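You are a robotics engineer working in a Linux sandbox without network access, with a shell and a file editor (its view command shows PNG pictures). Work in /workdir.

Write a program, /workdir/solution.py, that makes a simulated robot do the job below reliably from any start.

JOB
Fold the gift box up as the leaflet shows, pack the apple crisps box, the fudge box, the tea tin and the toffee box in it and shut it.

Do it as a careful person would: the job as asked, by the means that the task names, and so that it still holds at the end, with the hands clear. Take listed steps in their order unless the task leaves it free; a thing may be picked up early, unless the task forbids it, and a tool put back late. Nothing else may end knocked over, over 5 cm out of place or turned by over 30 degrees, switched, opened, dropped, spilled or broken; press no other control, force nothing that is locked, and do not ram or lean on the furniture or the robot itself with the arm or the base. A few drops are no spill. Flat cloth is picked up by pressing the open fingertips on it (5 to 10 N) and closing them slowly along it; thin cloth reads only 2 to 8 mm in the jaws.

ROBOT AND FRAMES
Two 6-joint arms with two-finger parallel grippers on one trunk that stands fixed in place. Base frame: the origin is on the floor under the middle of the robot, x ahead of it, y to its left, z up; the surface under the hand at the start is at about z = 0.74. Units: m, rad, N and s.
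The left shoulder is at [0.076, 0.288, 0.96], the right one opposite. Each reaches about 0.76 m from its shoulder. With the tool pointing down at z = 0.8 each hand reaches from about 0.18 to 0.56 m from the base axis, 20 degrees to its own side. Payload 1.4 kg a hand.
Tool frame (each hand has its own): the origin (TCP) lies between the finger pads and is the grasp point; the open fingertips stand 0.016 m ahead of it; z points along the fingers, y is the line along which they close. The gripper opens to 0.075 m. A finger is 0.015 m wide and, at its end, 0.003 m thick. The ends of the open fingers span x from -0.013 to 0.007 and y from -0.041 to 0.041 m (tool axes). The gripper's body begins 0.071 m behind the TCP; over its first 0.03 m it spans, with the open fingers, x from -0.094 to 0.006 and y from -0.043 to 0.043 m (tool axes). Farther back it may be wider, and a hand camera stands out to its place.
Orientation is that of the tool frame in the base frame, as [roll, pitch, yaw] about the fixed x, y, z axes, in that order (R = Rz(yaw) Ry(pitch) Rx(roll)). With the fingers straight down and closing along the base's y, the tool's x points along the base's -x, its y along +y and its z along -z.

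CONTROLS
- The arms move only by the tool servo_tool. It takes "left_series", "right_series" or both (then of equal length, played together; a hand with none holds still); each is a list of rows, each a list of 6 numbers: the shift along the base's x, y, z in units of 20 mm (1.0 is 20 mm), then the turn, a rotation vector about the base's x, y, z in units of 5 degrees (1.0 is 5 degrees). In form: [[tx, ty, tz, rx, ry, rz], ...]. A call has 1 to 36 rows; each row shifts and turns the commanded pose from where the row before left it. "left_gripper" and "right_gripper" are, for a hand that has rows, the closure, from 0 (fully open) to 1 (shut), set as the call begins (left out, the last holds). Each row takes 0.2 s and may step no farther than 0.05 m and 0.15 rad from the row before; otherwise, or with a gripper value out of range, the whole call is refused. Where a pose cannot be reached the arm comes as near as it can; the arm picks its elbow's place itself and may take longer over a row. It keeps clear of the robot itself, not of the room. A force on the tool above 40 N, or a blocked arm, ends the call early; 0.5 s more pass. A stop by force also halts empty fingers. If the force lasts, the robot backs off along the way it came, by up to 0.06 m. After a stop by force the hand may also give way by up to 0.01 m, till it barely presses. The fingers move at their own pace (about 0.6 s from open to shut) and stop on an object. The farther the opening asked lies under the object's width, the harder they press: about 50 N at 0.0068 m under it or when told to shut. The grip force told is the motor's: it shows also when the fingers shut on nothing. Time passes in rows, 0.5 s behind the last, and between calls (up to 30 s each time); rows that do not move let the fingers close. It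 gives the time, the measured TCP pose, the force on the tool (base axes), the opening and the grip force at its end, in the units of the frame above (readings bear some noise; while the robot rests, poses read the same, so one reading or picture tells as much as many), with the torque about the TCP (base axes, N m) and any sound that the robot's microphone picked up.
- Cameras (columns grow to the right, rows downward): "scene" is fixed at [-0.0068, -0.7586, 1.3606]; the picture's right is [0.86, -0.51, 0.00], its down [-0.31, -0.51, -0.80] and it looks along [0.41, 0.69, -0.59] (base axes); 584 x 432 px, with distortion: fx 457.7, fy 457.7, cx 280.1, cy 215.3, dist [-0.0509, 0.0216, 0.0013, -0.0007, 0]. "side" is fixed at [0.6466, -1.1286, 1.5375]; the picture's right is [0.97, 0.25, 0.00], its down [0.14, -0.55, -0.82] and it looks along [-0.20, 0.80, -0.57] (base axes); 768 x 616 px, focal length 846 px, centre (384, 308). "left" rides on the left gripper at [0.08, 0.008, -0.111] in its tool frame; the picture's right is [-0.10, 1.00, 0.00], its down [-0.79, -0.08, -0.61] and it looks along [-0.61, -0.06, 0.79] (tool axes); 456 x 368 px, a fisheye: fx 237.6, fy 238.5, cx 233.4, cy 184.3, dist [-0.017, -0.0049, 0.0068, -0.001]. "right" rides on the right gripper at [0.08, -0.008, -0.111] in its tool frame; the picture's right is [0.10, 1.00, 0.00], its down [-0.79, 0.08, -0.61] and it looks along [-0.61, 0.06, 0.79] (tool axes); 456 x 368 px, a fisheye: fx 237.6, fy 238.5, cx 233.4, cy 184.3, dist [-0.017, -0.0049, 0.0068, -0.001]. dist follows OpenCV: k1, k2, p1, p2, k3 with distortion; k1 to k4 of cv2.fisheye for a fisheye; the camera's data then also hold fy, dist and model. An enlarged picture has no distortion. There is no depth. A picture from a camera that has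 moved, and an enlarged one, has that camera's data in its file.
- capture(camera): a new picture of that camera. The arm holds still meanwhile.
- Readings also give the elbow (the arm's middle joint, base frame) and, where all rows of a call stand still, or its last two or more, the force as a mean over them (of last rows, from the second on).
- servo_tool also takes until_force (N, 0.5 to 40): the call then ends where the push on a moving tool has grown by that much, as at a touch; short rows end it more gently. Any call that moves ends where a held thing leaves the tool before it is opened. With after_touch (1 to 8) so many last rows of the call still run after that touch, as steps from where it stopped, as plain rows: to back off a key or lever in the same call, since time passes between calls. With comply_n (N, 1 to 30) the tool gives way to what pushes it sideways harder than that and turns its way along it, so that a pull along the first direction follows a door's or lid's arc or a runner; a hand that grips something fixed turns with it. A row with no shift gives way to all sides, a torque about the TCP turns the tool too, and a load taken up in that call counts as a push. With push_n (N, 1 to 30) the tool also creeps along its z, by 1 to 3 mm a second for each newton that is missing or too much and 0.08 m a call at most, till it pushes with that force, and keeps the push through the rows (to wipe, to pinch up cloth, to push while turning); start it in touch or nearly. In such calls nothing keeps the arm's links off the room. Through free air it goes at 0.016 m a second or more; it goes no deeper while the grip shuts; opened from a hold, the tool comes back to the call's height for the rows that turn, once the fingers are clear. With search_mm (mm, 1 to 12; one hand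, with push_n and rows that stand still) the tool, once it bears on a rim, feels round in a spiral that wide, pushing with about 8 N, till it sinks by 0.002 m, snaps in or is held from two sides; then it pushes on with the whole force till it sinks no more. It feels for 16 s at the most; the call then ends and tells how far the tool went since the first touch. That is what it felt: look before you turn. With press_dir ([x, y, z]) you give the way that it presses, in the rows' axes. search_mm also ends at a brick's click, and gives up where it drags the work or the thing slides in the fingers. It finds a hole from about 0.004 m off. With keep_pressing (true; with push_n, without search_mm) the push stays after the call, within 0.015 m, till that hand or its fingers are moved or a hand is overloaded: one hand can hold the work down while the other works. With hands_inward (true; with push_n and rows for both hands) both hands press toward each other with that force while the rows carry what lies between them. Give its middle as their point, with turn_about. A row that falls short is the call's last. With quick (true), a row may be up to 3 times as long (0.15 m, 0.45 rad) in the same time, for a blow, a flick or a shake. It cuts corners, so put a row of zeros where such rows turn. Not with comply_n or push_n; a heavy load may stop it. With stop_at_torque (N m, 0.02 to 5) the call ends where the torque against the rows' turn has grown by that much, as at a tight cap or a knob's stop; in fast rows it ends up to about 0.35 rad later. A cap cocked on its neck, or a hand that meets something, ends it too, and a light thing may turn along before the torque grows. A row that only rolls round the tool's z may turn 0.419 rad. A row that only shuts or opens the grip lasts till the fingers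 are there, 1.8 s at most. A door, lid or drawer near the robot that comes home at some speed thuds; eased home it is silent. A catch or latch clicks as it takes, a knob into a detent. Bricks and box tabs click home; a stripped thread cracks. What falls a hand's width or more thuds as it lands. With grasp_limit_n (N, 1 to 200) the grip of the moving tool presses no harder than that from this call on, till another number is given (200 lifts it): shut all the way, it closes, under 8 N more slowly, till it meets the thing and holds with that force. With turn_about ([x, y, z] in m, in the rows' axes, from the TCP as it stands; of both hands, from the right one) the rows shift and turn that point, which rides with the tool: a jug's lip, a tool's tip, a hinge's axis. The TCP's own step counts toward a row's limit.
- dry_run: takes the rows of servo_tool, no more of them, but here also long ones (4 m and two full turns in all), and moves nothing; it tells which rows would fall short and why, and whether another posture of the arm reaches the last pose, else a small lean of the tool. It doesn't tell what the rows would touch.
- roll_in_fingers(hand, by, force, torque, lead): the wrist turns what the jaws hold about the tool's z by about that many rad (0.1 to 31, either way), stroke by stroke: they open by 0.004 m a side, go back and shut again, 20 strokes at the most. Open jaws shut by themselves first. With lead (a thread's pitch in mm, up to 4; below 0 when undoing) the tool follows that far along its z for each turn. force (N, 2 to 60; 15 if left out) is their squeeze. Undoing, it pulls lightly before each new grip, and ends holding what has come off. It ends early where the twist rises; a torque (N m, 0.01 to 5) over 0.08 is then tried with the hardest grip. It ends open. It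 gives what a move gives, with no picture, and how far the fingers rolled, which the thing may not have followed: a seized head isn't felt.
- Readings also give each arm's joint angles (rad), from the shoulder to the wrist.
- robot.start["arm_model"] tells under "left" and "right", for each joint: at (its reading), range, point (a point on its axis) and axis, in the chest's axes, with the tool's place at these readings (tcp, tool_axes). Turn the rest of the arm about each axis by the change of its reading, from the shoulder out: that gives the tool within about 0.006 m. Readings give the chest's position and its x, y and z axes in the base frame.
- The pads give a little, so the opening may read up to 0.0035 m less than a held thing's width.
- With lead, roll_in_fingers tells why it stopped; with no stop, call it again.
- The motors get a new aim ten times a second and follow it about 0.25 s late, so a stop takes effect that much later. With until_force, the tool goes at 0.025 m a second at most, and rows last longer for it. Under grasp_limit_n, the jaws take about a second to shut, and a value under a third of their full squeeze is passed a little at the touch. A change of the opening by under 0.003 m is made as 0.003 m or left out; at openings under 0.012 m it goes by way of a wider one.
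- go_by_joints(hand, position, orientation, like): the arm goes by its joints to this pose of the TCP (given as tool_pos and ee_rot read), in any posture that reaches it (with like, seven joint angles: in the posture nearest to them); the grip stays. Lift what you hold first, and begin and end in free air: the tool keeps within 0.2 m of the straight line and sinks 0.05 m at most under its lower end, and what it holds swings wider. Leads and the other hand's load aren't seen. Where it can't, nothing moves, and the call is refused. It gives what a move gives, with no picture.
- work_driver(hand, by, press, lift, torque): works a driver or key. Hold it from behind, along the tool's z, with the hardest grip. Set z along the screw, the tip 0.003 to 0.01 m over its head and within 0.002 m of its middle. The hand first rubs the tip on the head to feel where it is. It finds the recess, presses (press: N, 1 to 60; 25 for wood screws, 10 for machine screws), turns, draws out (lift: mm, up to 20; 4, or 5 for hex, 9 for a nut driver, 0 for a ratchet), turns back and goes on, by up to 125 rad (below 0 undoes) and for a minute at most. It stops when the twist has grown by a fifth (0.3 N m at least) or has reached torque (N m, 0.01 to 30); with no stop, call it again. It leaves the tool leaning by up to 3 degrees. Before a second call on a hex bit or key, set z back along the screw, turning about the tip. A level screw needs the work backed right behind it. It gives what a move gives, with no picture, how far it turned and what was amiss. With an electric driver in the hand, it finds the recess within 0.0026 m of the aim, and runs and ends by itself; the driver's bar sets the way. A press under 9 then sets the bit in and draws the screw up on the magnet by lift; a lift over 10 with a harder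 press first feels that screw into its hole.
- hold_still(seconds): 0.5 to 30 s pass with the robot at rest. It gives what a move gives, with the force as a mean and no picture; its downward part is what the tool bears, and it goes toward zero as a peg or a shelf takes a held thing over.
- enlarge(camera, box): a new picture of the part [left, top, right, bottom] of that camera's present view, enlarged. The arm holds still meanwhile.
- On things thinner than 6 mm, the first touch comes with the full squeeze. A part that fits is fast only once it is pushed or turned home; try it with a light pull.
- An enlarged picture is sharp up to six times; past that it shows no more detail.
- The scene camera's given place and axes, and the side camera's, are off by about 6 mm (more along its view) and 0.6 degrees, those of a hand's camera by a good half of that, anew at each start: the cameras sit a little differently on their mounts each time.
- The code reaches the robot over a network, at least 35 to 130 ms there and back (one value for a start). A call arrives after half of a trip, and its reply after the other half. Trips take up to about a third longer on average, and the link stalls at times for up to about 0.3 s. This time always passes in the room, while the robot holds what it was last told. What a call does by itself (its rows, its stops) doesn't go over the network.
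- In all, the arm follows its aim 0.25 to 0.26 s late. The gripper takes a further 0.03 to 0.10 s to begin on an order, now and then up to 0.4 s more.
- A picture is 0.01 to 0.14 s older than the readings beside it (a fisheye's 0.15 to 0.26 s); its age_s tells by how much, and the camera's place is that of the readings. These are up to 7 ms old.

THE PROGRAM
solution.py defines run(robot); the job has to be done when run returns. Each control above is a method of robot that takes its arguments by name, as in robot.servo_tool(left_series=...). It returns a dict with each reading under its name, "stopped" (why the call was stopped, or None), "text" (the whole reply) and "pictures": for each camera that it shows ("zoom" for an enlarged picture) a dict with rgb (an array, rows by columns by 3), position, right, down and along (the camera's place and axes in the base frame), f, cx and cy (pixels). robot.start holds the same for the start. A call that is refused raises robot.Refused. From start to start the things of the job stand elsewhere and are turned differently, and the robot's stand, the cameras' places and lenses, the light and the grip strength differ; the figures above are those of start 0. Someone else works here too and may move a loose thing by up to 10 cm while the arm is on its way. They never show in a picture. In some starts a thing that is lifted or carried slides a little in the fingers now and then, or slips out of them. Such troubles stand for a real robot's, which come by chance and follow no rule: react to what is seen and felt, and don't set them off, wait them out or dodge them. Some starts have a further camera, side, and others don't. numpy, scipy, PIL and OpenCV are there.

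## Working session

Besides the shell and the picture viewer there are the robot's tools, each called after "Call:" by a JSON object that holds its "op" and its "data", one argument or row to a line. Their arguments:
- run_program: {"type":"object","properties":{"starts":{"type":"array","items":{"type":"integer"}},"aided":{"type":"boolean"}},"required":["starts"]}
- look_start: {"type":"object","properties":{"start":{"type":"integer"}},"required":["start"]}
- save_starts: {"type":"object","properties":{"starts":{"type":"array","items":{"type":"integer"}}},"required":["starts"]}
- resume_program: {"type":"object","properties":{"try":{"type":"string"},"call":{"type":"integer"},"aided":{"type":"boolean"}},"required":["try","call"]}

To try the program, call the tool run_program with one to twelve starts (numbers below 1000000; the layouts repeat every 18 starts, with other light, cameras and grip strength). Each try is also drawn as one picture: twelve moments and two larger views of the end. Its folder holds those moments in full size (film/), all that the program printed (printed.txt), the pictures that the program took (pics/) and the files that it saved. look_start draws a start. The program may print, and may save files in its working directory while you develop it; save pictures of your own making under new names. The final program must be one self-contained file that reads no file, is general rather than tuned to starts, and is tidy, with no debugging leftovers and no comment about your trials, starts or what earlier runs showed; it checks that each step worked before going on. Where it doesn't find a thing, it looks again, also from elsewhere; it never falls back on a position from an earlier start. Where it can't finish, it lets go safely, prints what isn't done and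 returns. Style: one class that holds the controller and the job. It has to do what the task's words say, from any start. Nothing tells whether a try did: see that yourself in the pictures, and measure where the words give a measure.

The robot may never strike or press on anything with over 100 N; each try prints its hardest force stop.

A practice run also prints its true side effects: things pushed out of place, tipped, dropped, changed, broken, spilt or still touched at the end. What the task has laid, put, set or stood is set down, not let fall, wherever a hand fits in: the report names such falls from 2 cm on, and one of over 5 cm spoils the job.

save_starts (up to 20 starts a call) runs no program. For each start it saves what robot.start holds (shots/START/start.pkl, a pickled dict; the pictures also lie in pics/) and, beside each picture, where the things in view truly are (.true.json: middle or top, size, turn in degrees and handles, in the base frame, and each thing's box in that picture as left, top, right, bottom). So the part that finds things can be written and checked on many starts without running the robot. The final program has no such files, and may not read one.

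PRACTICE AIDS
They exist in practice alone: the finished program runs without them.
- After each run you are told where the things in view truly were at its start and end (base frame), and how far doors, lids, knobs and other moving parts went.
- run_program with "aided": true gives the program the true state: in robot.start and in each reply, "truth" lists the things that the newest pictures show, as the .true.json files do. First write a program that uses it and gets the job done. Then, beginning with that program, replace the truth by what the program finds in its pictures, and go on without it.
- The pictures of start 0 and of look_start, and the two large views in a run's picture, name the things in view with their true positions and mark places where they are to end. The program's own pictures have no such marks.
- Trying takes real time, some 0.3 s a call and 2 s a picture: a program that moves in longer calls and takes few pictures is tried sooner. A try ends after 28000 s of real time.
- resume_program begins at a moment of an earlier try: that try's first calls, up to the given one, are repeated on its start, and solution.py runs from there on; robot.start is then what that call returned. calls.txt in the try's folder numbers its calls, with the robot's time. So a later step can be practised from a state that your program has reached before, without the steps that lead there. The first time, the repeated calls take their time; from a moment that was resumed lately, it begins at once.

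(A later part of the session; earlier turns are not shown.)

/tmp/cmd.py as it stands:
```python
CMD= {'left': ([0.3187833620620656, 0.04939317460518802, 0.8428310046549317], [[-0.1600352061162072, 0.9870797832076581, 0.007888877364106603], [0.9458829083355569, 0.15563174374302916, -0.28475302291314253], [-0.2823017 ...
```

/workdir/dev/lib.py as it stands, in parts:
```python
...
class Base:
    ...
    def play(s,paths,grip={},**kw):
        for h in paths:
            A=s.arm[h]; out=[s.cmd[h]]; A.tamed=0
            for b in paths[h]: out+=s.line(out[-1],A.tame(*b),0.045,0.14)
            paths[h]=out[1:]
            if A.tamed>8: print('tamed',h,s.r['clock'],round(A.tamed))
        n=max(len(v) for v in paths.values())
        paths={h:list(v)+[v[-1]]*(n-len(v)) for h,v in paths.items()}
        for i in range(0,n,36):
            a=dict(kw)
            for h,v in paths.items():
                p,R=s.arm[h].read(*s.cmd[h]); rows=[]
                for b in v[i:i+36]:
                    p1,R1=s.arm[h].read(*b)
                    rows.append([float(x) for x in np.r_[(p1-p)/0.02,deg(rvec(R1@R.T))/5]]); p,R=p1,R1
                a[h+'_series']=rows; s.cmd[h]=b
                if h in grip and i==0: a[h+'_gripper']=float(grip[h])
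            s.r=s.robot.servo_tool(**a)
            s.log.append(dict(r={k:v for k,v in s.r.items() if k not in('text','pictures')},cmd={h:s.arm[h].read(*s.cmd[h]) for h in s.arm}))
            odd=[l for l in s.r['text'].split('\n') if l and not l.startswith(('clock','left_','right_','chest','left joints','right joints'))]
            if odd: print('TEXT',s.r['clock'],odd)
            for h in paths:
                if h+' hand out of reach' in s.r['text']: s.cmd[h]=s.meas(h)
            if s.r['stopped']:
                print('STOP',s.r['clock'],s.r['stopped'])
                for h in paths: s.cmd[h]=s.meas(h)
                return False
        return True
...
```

Call:
{"op": "resume_program", "data": {
  "try": "057_start0",
  "call": 260,
  "aided": true
}}

```text
start 0: the program ran to its end; ended at 482 s after 60 calls; force stops 0; side effects: gift box right front ear is still touched; gift box right back ear is still touched; gift box left inner is still touched; picture: runs/058_start0/film.png
truly, at the start (base frame, m): gift box middle [0.342, -0.112, 0.741], turned -74.0 degrees; apple crisps box middle [0.467, 0.264, 0.755], turned 56.0 degrees; gift box inside top [0.346, -0.111, 0.743], turned -74.0 degrees; fudge box middle [0.469, 0.147, 0.753], turned 85.0 degrees; tea tin middle [0.338, -0.477, 0.756], turned -158.0 degrees; toffee box middle [0.572, -0.274, 0.752], turned 176.0 degrees; gift box left wall top middle [0.296, 0.052, 0.741], turned to 0.0 degrees (shut 90.0, open 0.0); gift box left inner wall middle [0.287, 0.085, 0.741], turned to 0.0 degrees (shut 90.0, open 0.0); gift box left outer wall middle [0.306, 0.018, 0.741], turned to 0.0 degrees (shut 90.0, open 0.0); gift box left back ear middle [0.396, 0.036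, 0.741], turned to 0.0 degrees (shut 90.0, open 0.0); gift box left front ear middle [0.219, -0.014, 0.741], turned to -0.0 degrees (shut 90.0, open 0.0); gift box right front ear middle [0.287, -0.259, 0.741], turned to -0.0 degrees (shut 90.0, open 0.0); gift box right outer wall middle [0.378, -0.242, 0.741], turned to 0.0 degrees (shut 90.0, open 0.0); gift box left lid wing middle [0.489, 0.049, 0.741], turned to 0.0 degrees (shut 90.0, open 0.0); gift box right wall top middle [0.387, -0.275, 0.741], turned to 0.0 degrees (shut 90.0, open 0.0); gift box back wall middle [0.431, -0.087, 0.741], turned to -0.0 degrees (shut 90.0, open 0.0)
truly, at the end (base frame, m): gift box middle [0.38, -0.048, 0.742], turned -83.0 degrees; apple crisps box middle [0.467, 0.264, 0.755], turned 56.0 degrees; gift box inside top [0.384, -0.047, 0.743], turned -83.0 degrees; fudge box middle [0.469, 0.147, 0.753], turned 85.0 degrees; tea tin middle [0.338, -0.477, 0.756], turned -158.0 degrees; toffee box middle [0.572, -0.274, 0.752], turned 176.0 degrees; gift box left outer wall middle [0.368, 0.055, 0.774], turned to 89.1 degrees (shut 90.0, open 0.0); gift box left inner wall middle [0.369, 0.042, 0.779], turned to 105.2 degrees (shut 90.0, open 0.0); gift box right front ear middle [0.359, -0.151, 0.771], turned to 89.4 degrees (shut 90.0, open 0.0); gift box left back ear middle [0.401, 0.055, 0.772], turned to 89.5 degrees (shut 90.0, open 0.0); gift box left front ear middle [0.335, 0.047, 0.772], turned to 89.5 degrees (shut 90.0, open 0.0); gift box right outer wall middle [0.396, -0.182, 0.742], turned to 0.8 degrees (shut 90.0, open 0.0); gift box left wall top middle [0.368, 0.052, 0.807], turned to 60.6 degrees (shut 90.0, open 0.0); gift box right back ear middle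 [0.425, -0.143, 0.771], turned to 89.4 degrees (shut 90.0, open 0.0); gift box right wall top middle [0.401, -0.217, 0.742], turned to 0.8 degrees (shut 90.0, open 0.0); gift box right inner wall middle [0.405, -0.251, 0.743], turned to 0.0 degrees (shut 90.0, open 0.0)
truly, parts that move: gift box left wall top turns from 90 (shut) to 0 (open) degrees: 0 at the start, 0 to 68.2 on the way, 60.6 at the end; gift box left inner wall turns from 90 (shut) to 0 (open) degrees: 0 at the start, 0 to 112.9 on the way, 105.2 at the end; gift box left outer wall turns from 90 (shut) to 0 (open) degrees: 0 at the start, 0 to 90.4 on the way, 89.1 at the end; gift box left back ear turns from 90 (shut) to 0 (open) degrees: 0 at the start, 0 to 90 on the way, 89.5 at the end; gift box left front ear turns from 90 (shut) to 0 (open) degrees: -0 at the start, -0 to 172 on the way, 89.5 at the end; gift box right front ear turns from 90 (shut) to 0 (open) degrees: -0 at the start, -0 to 90.7 on the way, 89.4 at the end; gift box right outer wall turns from 90 (shut) to 0 (open) degrees: 0 at the start, 0 to 0.8 on the way, 0.8 at the end; gift box left lid wing turns from 90 (shut) to 0 (open) degrees: 0 at the start, -7 to 0 on the way, -1.5 at the end
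lbe=89 | box [0.381, -0.047, 0.742] 7.0 0
[[0.425, -0.143, 0.772], [0.36, -0.151, 0.772]] [  -7.2 -102.2    8.1]
445.1 alone rfe=89 rbe=89 lfe=89 low=31 lbe=88 | box [0.38, -0.047, 0.742] 7.0 0
[[0.425, -0.143, 0.771], [0.359, -0.151, 0.771]]
455.1 f0 rfe=89 rbe=89 lfe=90 low=87 lwt=8 lbe=90 liw=7 llw=-5 | box [0.38, -0.047, 0.742] 7.0 0
f30 l cmd [-12.   83.8  88.3] is [-5.  96.6 86.7] F [0.7 5.6 2.8]
456.8 f rfe=89 rbe=89 lfe=90 low=90 lwt=14 lbe=90 liw=12 llw=-7 | box [0.379, -0.048, 0.742] 7.0 0
f60 l cmd [-19.4  91.3  62. ] is [-4.7 89.2 80.5] F [-1.1  6.4  6.5]
458.4 f rfe=89 rbe=89 lfe=90 low=90 lwt=33 lbe=90 liw=20 llw=-6 | box [0.379, -0.048, 0.741] 7.0 0
f105 l cmd [-25.6 109.4  27.4] is [-3.4 84.7 66.3] F [-1.2  3.  11.4]
460.3 f rfe=89 rbe=89 lfe=90 low=90 lwt=68 lbe=90 liw=26 llw=-2 | box [0.379, -0.048, 0.741] 7.0 0
461.8 f115 rfe=90 rbe=90 lfe=90 low=90 lwt=68 lbe=90 liw=29 llw=-2 | box [0.38, -0.049, 0.741] 7.0 0
463.9 f130 rfe=90 rbe=89 lfe=90 low=90 lwt=67 lbe=90 liw=60 | box [0.38, -0.049, 0.741] 7.0 0
465.6 f150 rfe=90 rbe=89 lfe=90 low=90 lwt=67 lbe=90 liw=82 | box [0.38, -0.049, 0.741] 7.0 0
466.7 f165 rfe=90 rbe=89 lfe=90 low=90 lwt=68 lbe=90 liw=96 | box [0.38, -0.049, 0.741] 7.0 0
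lean l cmd [22.  99.5 17. ] is [15.6 93.  15.4] F [-0.4 -0.6  0.6]
470.6 light rfe=91 rbe=91 lfe=90 low=90 lwt=67 lbe=90 liw=113 | box [0.383, -0.049, 0.742] 6.0 0
0.0092 7.5
press l cmd [ 15.8 109.8  -3.8] is [18.5 99.6 14.2] F [-5.5  3.5 10.1]
palm l cmd [-38.4 107.5  59.3] is [-37.2  99.1  76. ] F [-5.5  3.5 10.1]
472.2 5 rfe=91 rbe=91 lfe=90 low=90 lwt=67 lbe=90 liw=113 | box [0.383, -0.049, 0.741] 5.0 0
0.0092 8.0
press l cmd [  2.6 124.1 -19.8] is [ 19.8 100.3   9.8] F [-3.4  0.6 11.3]
palm l cmd [-48.4 118.8  45.7] is [-36.5  99.5  71.1] F [-3.4  0.6 11.3]
473.9 11 rfe=91 rbe=91 lfe=90 low=90 lwt=67 lbe=90 liw=113 | box [0.383, -0.049, 0.741] 5.0 0
0.0092 8.5
press l cmd [-11.  138.9 -34.5] is [ 19.9 101.3   8.4] F [-4.   0.5 16.2]
palm l cmd [-58.  130.4  33.7] is [-35.9 100.4  70.2] F [-4.   0.5 16.2]
475.6 17 rfe=91 rbe=91 lfe=90 low=90 lwt=68 lbe=90 liw=112 | box [0.383, -0.049, 0.741] 5.0 0
0.0092 8.1
press l cmd [-22.6 151.7 -45.7] is [ 19.5 102.    5.1] F [-5.6  1.2 20.9]
palm l cmd [-60.9 139.8  27.2] is [-30.7 100.3  71.5] F [-5.6  1.2 20.9]
477.1 22 rfe=91 rbe=91 lfe=90 low=90 lwt=68 lbe=90 liw=112 | box [0.383, -0.049, 0.741] 5.0 0
0.0096 10.4
481.5 open rfe=89 rbe=89 lfe=90 low=89 lwt=61 lbe=90 liw=105 | box [0.38, -0.048, 0.742] 7.0 0
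```

```bash
cd /workdir && head -16 runs/058_start0/printed.txt | cut -c1-150; grep -n "" runs/058_start0/calls.txt | awk '$2>444 && $2<462' | cut -d: -f2 | tr '\n' ';' | sed 's/servo_tool/s/g'
```

```text
421.8 taken rfe=89 rbe=89 lfe=91 low=31 lbe=90 | box [0.383, -0.046, 0.741] 8.0 0
clamp r cmd [ -21.6 -106.    -1. ] is [  -3.  -100.7   11.7] F [ 0.6 -0.7  3.2]
0.0024 17.3
434.3 front ear rfe=89 rbe=89 lfe=90 low=31 fw=83 lbe=90 | box [0.384, -0.046, 0.742] 7.0 0
turn l cmd [-42.3 110.4  23.2] is [-28.9 101.9  36.7] F [-2.4  3.3  4.5]
435.8 6 rfe=89 rbe=89 lfe=90 low=31 fw=85 lbe=90 | box [0.384, -0.046, 0.742] 8.0 1
[[0.43, -0.141, 0.771], [0.361, -0.15, 0.775]] [  -2.1 -100.6   11.5]
turn l cmd [-49.6 116.1  15.8] is [-27.8 102.6  35. ] F [-1.7  2.9  6.7]
437.2 10 rfe=89 rbe=89 lfe=90 low=31 fw=88 lbe=90 | box [0.382, -0.046, 0.742] 7.0 1
[[0.428, -0.142, 0.771], [0.36, -0.15, 0.774]] [  -4.4 -101.1   10. ]
turn l cmd [-58.  121.7  10. ] is [-27.7 103.1  31.7] F [-1.5  2.1  8.6]
438.7 12 rfe=89 rbe=89 lfe=89 low=31 fw=92 lbe=89 | box [0.381, -0.047, 0.742] 7.0 0
[[0.425, -0.143, 0.772], [0.36, -0.151, 0.772]] [  -7.2 -102.2    8.1]
445.1 alone rfe=89 rbe=89 lfe=89 low=31 lbe=88 | box [0.38, -0.047, 0.742] 7.0 0
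[[0.425, -0.143, 0.771], [0.359, -0.151, 0.771]]
455.1 f0 rfe=89 rbe=89 lfe=90 low=87 lwt=8 lbe=90 liw=7 llw=-5 | box [0.38, -0.047, 0.742] 7.0 0
286 445.1 s s;287 445.2 s enlarge;288 445.3 s enlarge;289 447.9 s s;290 452.9 s s;291 455.1 s s;292 455.1 s enlarge;293 456.8 s s;294 456.8 s enlarge;295 458.4 s s;296 458.5 s enlarge;297 460.3 s s;298 460.4 s enlarge;299 461.8 s s;300 461.9 s enlarge;
```

```bash
cd /workdir && cat dev/lib.py
```

```text
import numpy as np, cv2, pickle
from scipy.spatial.transform import Rotation as Rot
np.set_printoptions(precision=4,suppress=True,linewidth=200)
UP=np.array([0,0,1.0]); rad=np.radians; deg=np.degrees
def unit(v):
    v=np.asarray(v,float); return v/np.linalg.norm(v)
def rot(axis,a): return Rot.from_rotvec(unit(axis)*a).as_matrix()
def rvec(R): return Rot.from_matrix(R).as_rotvec()
def orient(z,x):
    z=unit(z); x=unit(np.asarray(x,float)-z*np.dot(x,z)); return np.stack([x,np.cross(z,x),z],1)
def down(yaw): return orient(-UP,[-np.cos(yaw),-np.sin(yaw),0])
def wrap(a): return (a+np.pi)%(2*np.pi)-np.pi
LO=np.array([-2.58,-1.535,0.0,-1.294,-1.535,-2.059]); HI=np.array([2.58,2.059,2.81,1.776,1.535,2.059])
class Arm:
    """closed-form model in own angles: heading, shoulder (from vertical), elbow bend, wrist pitch, wrist yaw, roll"""
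    L1,L2,L3=0.264,0.2523,0.074
    W=np.array([-0.0444,0,-0.166])
    def __init__(s,name):
        s.name=name; s.sg=1 if name=='left' else -1
        s.base=np.array([0.06,0.3*s.sg,0.96]); s.x=np.zeros(18); s.tamed=0
    K=np.array([80,80,80,10,10,10.])
    def jac(s,q,at):
        pts,ax,p,R=s.frames(q); c=p+R@at
        return np.array([np.r_[np.cross(a,c-b),a] for a,b in zip(ax,pts)]).T
    def loaded(s,pose,F,at):
        q=s.ik(*pose)[0]; return s.fk(q+s.jac(q,at)[:3].T@F/s.K)
    def true(s,p,R):
        p,R=s.fk(s.ik(p,R)[0]+s.x[:6]); B=Rot.from_rotvec(s.x[9:12]).as_matrix()
        return s.base+B@(p-s.base)+s.x[6:9],B@R
    def read(s,p,R):
        B=Rot.from_rotvec(s.x[9:12]).as_matrix()
        q,m=s.ik(s.base+B.T@(p-s.x[6:9]-s.base),B.T@R)
        return s.fk(q-s.x[:6])
    def frames(s,q):
        Rh=rot(UP,q[0]); Y=[0,1,0]
        p2=s.base+Rh[:,0]*0.02
        p3=p2+Rh@rot(Y,q[1])@UP*s.L1
        p4=p3+Rh@rot(Y,q[1]+q[2])@UP*s.L2
        R4=Rh@rot(Y,q[1]+q[2]+q[3]); w=p4+R4[:,2]*s.L3
        R5=R4@rot([1,0,0],q[4]); R=R5@rot(UP,q[5])
        return [s.base,p2,p3,p4,w,w],[UP,Rh[:,1],Rh[:,1],Rh[:,1],R4[:,0],R5[:,2]],w-R@s.W,R
    def fk(s,q): return s.frames(q)[2:]
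    def ik(s,p,R):
        w=p+R@s.W-s.base; h=np.arctan2(w[1],w[0]); Q=rot(UP,-h)@R; z=Q[:,2]
        q5=-np.arcsin(np.clip(z[1],-1,1)); t=np.arctan2(z[0],z[2])%(2*np.pi)
        M=(rot([0,1,0],t)@rot([1,0,0],q5)).T@Q; q6=np.arctan2(M[1,0],M[0,0])
        a=np.hypot(w[0],w[1])-0.02-s.L3*np.sin(t); b=w[2]-s.L3*np.cos(t); d=np.hypot(a,b)
        c=(d*d-s.L1**2-s.L2**2)/(2*s.L1*s.L2); q3=np.arccos(np.clip(c,-1,1))
        q2=np.arctan2(a,b)-np.arctan2(s.L2*np.sin(q3),s.L1+s.L2*np.cos(q3))
        q=np.array([h,q2,q3,wrap(t-q2-q3),q5,q6])
        m=min(np.min(q-LO),np.min(HI-q),(s.L1+s.L2-d)*10)
        s.room=np.r_[q-LO,HI-q,(s.L1+s.L2-d)*10]
        return q,m
    HULL=np.array([[x,y,z] for x,ys,z in((.102,.026,-.1),(.102,.026,-.14),(-.095,.062,-.06),(.007,.062,-.06),(0,.04,.016)) for y in(-ys,ys)])
    def slack(s,p,R):
        B=Rot.from_rotvec(s.x[9:12]).as_matrix(); q=s.ik(s.base+B.T@(p-s.x[6:9]-s.base),B.T@R)[0]-s.x[:6]; far=s.room[-1]
        p,R=s.fk(q); c=p+s.HULL@R.T
        return np.r_[q-LO-0.04,HI-q-0.04,far-0.04,10*np.maximum(c[:,0]-0.195,c[:,2]-0.86)]
    def tame(s,p,R):
        tip=p+R[:,2]*0.016; R0=R
        for _ in range(90):
            g=s.slack(tip-R[:,2]*0.016,R); side=unit(np.cross(UP,tip-s.base))
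            if min(g[2],g[9],g[12])<0: w=-side
            elif min(g[5],g[11])<0: w=R[:,2]*(1 if g[5]<0 else -1)
            elif g[13:].min()<0: w=np.array([0,1,0])
            elif min(g[3],g[8])<0: w=side
            else: break
            R=rot(w,0.012)@R
        s.tamed=max(s.tamed,deg(np.linalg.norm(rvec(R@R0.T))))
        return tip-R[:,2]*0.016,R
class Base:
    def __init__(s,robot,cal={}):
        s.robot=robot; s.r=robot.start; s.arm={h:Arm(h) for h in('left','right')}
        for h in cal: s.arm[h].x=np.array(cal[h])
        s.cmd={h:s.meas(h) for h in s.arm}; s.T={}; s.log=[]; s.cams=dict(robot.start.get('pictures',{}))
    def meas(s,h): return s.arm[h].true(np.array(s.r[h+'_tool_pos'],float),Rot.from_euler('xyz',s.r[h+'_ee_rot']).as_matrix())
    def frame(s,x,y,yaw): s.o=np.array([x,y,0.74]); s.Q=rot(UP,yaw); s.yaw=yaw
    def pose(s,tip,R,at=(0,0,16)):
        R=s.Q@R; return s.o+s.Q@np.array(tip,float)/1000-R@np.array(at,float)/1000,R
    def push(s,h,tip,R,F,at=(0,0,16)): return s.arm[h].loaded(s.pose(tip,R,at),s.Q@np.array(F,float),np.array(at)/1000)
    def dump(s): pickle.dump(s.log,open('log.pkl','wb'))
    def tip(s,h,at=(0,0,16),cmd=False):
        p,R=s.cmd[h] if cmd else s.meas(h); return np.round(s.Q.T@(p+R@np.array(at,float)/1000-s.o)*1000,1)
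    def tell(s,tag,h,at=(0,0,16)): print(tag,h[0],'cmd',s.tip(h,at,True),'is',s.tip(h,at),'F',np.round(s.Q.T@s.force(h),1))
    def see(s,tip,size=0.3,cam='side',parts=()):
        s.zoom(cam,s.o+s.Q@np.array(tip,float)/1000,size)
        now={k:t['now'] for k,t in s.T.items() if 'now' in t and t['clock']==s.r['clock'] and abs(t['now'])>1}
        b=s.T['gift box']; print('   t',s.r['clock'],now,'box',b['centre'],b['yaw'],b['tilt'])
    def force(s,h): return np.array(s.r.get(h+'_mean force',s.r[h+'_wrist_force']))
    def play(s,paths,grip={},**kw):
        for h in paths:
            A=s.arm[h]; out=[s.cmd[h]]; A.tamed=0
            for b in paths[h]: out+=s.line(out[-1],A.tame(*b),0.045,0.14)
            paths[h]=out[1:]
            if A.tamed>8: print('tamed',h,s.r['clock'],round(A.tamed))
        n=max(len(v) for v in paths.values())
        paths={h:list(v)+[v[-1]]*(n-len(v)) for h,v in paths.items()}
        for i in range(0,n,36):
            a=dict(kw)
            for h,v in paths.items():
                p,R=s.arm[h].read(*s.cmd[h]); rows=[]
                for b in v[i:i+36]:
                    p1,R1=s.arm[h].read(*b)
                    rows.append([float(x) for x in np.r_[(p1-p)/0.02,deg(rvec(R1@R.T))/5]]); p,R=p1,R1
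                a[h+'_series']=rows; s.cmd[h]=b
                if h in grip and i==0: a[h+'_gripper']=float(grip[h])
            s.r=s.robot.servo_tool(**a)
            s.log.append(dict(r={k:v for k,v in s.r.items() if k not in('text','pictures')},cmd={h:s.arm[h].read(*s.cmd[h]) for h in s.arm}))
            odd=[l for l in s.r['text'].split('\n') if l and not l.startswith(('clock','left_','right_','chest','left joints','right joints'))]
            if odd: print('TEXT',s.r['clock'],odd)
            for h in paths:
                if h+' hand out of reach' in s.r['text']: s.cmd[h]=s.meas(h)
            if s.r['stopped']:
                print('STOP',s.r['clock'],s.r['stopped'])
                for h in paths: s.cmd[h]=s.meas(h)
                return False
        return True
    def line(s,a,b,step=0.02,turn=0.12):
        rv=rvec(b[1]@a[1].T); n=int(max(1,np.ceil(np.linalg.norm(b[0]-a[0])/step),np.ceil(np.linalg.norm(rv)/turn)))
        return [(a[0]+(b[0]-a[0])*k/n,Rot.from_rotvec(rv*k/n).as_matrix()@a[1]) for k in range(1,n+1)]
    def sweep(s,h,a,b,step=0.035):
        A=s.arm[h]; a=A.tame(*a); b=A.tame(*b); q0,_=A.ik(*a); q1,m=A.ik(*b)
        n=int(max(1,np.ceil(np.linalg.norm(b[0]-a[0])/step)))
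        while True:
            out=[(a[0]+(b[0]-a[0])*k/n,A.fk(q0+(q1-q0)*k/n)[1]) for k in range(1,n)]+[b]
            if max(np.linalg.norm(rvec(y[1]@x[1].T)) for x,y in zip([a]+out,out))<0.14: return out
            n+=1
    def go(s,h,p,R=None,step=0.02,grip=None,**kw):
        R=s.cmd[h][1] if R is None else R
        return s.play({h:s.line(s.cmd[h],(np.array(p,float),R),step)},{} if grip is None else {h:grip},**kw)
    def travel(s,h,p,R,grip=None):
        return s.play({h:s.sweep(h,s.cmd[h],(np.array(p,float),R))},{} if grip is None else {h:grip})
    def via(s,h,pts,step=0.01,grip=None,**kw):
        path=[]; a=s.cmd[h]
        for p in pts:
            b=p if isinstance(p,tuple) else (np.array(p,float),a[1])
            path+=s.line(a,b,step); a=b
        return s.play({h:path},{} if grip is None else {h:grip},**kw)
    def grip(s,h,g,n=4,**kw): return s.play({h:[s.cmd[h]]*n},{h:g},**kw)
    def note(s,r):
        s.r={**s.r,**r}
        for t in r.get('truth') or []: s.T[t['name'].replace('gift box ','')]=dict(t,clock=s.r['clock'])
    def snap(s,cam):
        s.note(s.robot.capture(camera=cam)); return s.r['pictures'][cam]
    def zoom(s,cam,P,size):
        if cam not in s.cams: s.cams[cam]=s.snap(cam)
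        c=s.cams[cam]
        d=np.array(P)-c['position']; z=d@c['along']; H,W=c['rgb'].shape[:2]
        x=c['cx']+c['f']*(d@c['right'])/z; y=c['cy']+c['f']*(d@c['down'])/z; w=c['f']*size/z/2; hh=w*H/W
        s.note(s.robot.enlarge(camera=cam,box=[int(max(0,x-w)),int(max(0,y-hh)),int(min(W,x+w)),int(min(H,y+hh))])); return s.r['pictures']['zoom']
    def park(s,h):
        return np.array([0.22,0.45*s.arm[h].sg,0.98]),down(0.6*s.arm[h].sg)
CAL0={'right':[*rad([-0.25,0.33,0.89,1.38,-0.94,1.51]),0.01116,-0.00166,-0.00012,*rad([-0.02,-0.61,-0.25])]+[0]*6,
'left':[*rad([0.56,0.14,0.31,-5.78,2.52,0.33]),-0.02405,0.00182,0.00172,*rad([0.2,-0.62,0.56])]+[0]*6}
def tool(body,lean_to=0,lean=0):
    """box-frame orientation: body side toward azimuth body; the tool's top leans by lean toward azimuth lean_to (deg)"""
    a=rad(lean_to); return rot([-np.sin(a),np.cos(a),0],rad(lean))@down(rad(body))
```

```bash
cd /workdir && wc -l dev/job.py && grep -n "    def \|^def \|^class " dev/job.py | tail -80 && cat dev/e45.py && cat dev/mk.sh
```

```text
410 dev/job.py
1:def sin(a): return np.sin(rad(a))
2:def cos(a): return np.cos(rad(a))
4:def tilt(body,back=0,side=0):
7:def pad(R,toward,gap=75):
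10:class Job(Base):
11:    def resume(s,x,y,yaw):
15:    def look(s,tag='',at=(0,0,30),size=0.35):
19:    def reframe(s):
23:    def above(s,h,tip,R,at=MID,clear=60,grip=None):
29:    def away(s,h,up=60):
31:    def hold(s,h,tip,R,F=(0,0,-15),clear=90):
33:    def unhold(s,h,tip,R,up=90):
35:    def hold_wall(s,h,a0=44,press=15,a1=92,l0=0,l1=None,N=200,e=0):
38:        def at(a): return np.array([61.5+28*cos(a)-30*sin(a),(100+e)*g,1.5+28*sin(a)+30*cos(a)])
39:        def R(a): return tilt(0,back=l0-(a-a0) if l1 is None else max(l1,l0-(a-a0)),side=-g*1.5*(a-a0)/(a1-a0))
43:    def drop_wall(s,h,a1,a2):
45:    def drag(s,x,y,yaw):
55:    def front_ear(s,h,top=150):
60:    def crease(s,h,hinge,out,length,top,R,r=42,N=5,gap=11,k=1,jaw=45):
69:    def roll_side(s,h):
78:    def back_ears(s):
82:    def raise_back(s):
84:    def front(s):
88:    def crease_side(s,h,back):
91:    def push2(s,h,tip,R,at,loads):
94:    def pry(s,h,edge,out,body,top=32,N=12,press=22,back=0,side=0):
104:    def fold(s,h,hinge,out,length,top,R,r=42,M=1.0,jaw=45,gap=10,z0=1.5):
107:        def F(a,k=1):
119:    def dry(s,paths):
127:    def steer(s,h,way,k=1,grip=None,tries=1,tol=4):
135:    def fold_way(s,hinge,out,length,R,M,w,jaw):
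139:    def fold(s,h,hinge,out,length,top,R,M=1.0,R2=None):
146:    def pry(s,h,edge,out,body,top=30,N=15,span=73,side=0,again=False):
155:    def turn_wall(s,h,hinge,out,R0,r,a0,a1,M,side=0,press=4):
162:    def lift_side(s,h,U=-5,back=-20,top=56,N=3.5):
169:    def roll(s,h,U=-5,back=-20,M=0.135,r=46,look=True):
171:        def W(p,l,gap,F): return s.push(h,V(p)+[U,0,0],R(l),V(F),pad(R(0),[0,-g,0],gap))
181:    def overfold(s,h,V,a0,M=0.25,l=25,r=45,body=112,side=-12):
184:        def W(a):
193:    def overfold(s,h,V,M=0.25,r=45,body=95,side=-15,gap=28):
202:    def stand_wall(s,h,a0=33,ear=80,l0=0,l1=-36,N=12,press=15,M=0.26):
210:    def ear_pose(s,h,a,lean,d=0,r=34,e=35):
212:    def take_ear(s,h,a,lean,ear=82):
215:    def swing(s,h,a1,press=4,M=0.25):
221:    def leave_ear(s,h):
223:    def sync(s,h):
226:    def roll(s,h,U=-5,back=-20,M=0.135,r=46,look=True):
228:        def W(p,l,gap,F): return s.push(h,V(p)+[U,0,0],R(l),V(F),pad(R(0),[0,-g,0],gap))
239:    def bear(s,h,pose,F,M=(0,0,0),at=MID):
241:    def turned(s,pose,point,axis,a):
243:    def roll(s,h,U=-5,back=-20,M=0.135,r=46,look=True):
245:        def W(p,l,gap,F): return s.push(h,V(p)+[U,0,0],R(l),V(F),pad(R(0),[0,-g,0],gap))
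260:    def wall_pose(s,h,p,l,gap=0,F=(0,0),U=-5,back=-20):
262:    def raise_side(s,h):
270:    def clamp(s,h,lean=-32):
276:    def roll(s,h,M=0.135,r=46,look=True):
285:def ev(a): return np.array([cos(a),sin(a)])
286:class Job(Job):
287:    def seat(s,h,lean=-32):
294:    def clamp(s,h,lean=-32):
298:    def roll(s,h,M=0.135,r=46,look=True,seat=True):
309:    def angles(s,tag):
312:    def clamp(s,h,lean=-36,N=12):
320:    def settle(s,h,P,R,tol=0.7,tries=3):
326:    def clamp(s,h,lean=-30,N=20,Z=24):
339:    def seat(s,h,lean=-30,N=20):
345:class Job(Job):
346:    def roll(s,h,M=0.14,r0=23):
359:    def home(s,h):
367:    def tuck_ear(s,h,a0=-45,e=38,z=42,lean=15):
375:    def press_ears(s,h,lean=20):
380:    def leave_ears(s,h,lean=20):
382:    def clamp(s,h,lean=-30):
385:    def tuck_ear(s,h,a0=-45,e=38,z=46,lean=22):
393:    def press_ears(s,h,lean=18):
398:    def leave_ears(s,h,lean=18):
400:    def clamp(s,h,lean=-30,N=14):
404:    def seat_front(s,h,fw=82):
def run(robot,cal=CAL0):
    s=Job(robot,cal); s.resume(.383,-.046,8); s.held={}; E=lambda:print([s.T[k]['centre'] for k in('right back ear','right front ear')])
    s.take_ear('left',91,-34,ear=89); s.swing('left',92,6); s.look('taken'); s.via('right',[s.pose(s.tip('right'),tilt(0,back=-30))]*2); s.clamp('right'); s.seat_front('left',82); s.look('alone'); E(); s.reframe(); s.dump()
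    if max(s.T[k]['centre'][2] for k in('right back ear','right front ear'))>0.7725: return
    s.roll('left'); s.dump(); s.home('left'); s.dump()
#!/bin/bash
# mk.sh eN [run call]  -> solution.py ; with run+call, embeds the commanded poses at that call as CMD
cd /workdir
python3 - "$2" "$3" > /tmp/cmd.py <<'EOF2'
import sys,pickle
run,call=sys.argv[1:3]
if run:
    t=[float(l.split()[1]) for l in open(f'runs/{run}/calls.txt') if l.split()[0]==call][0]
    L=[l for l in pickle.load(open(f'runs/{run}/log.pkl','rb')) if l['r']['clock']<=t+0.06]
    print('CMD=',{h:(v[0].tolist(),v[1].tolist()) for h,v in L[-1]['cmd'].items()})
else: print('CMD={}')
EOF2
cat dev/lib.py /tmp/cmd.py dev/job.py dev/$1.py > solution.py; python3 -m py_compile solution.py
```

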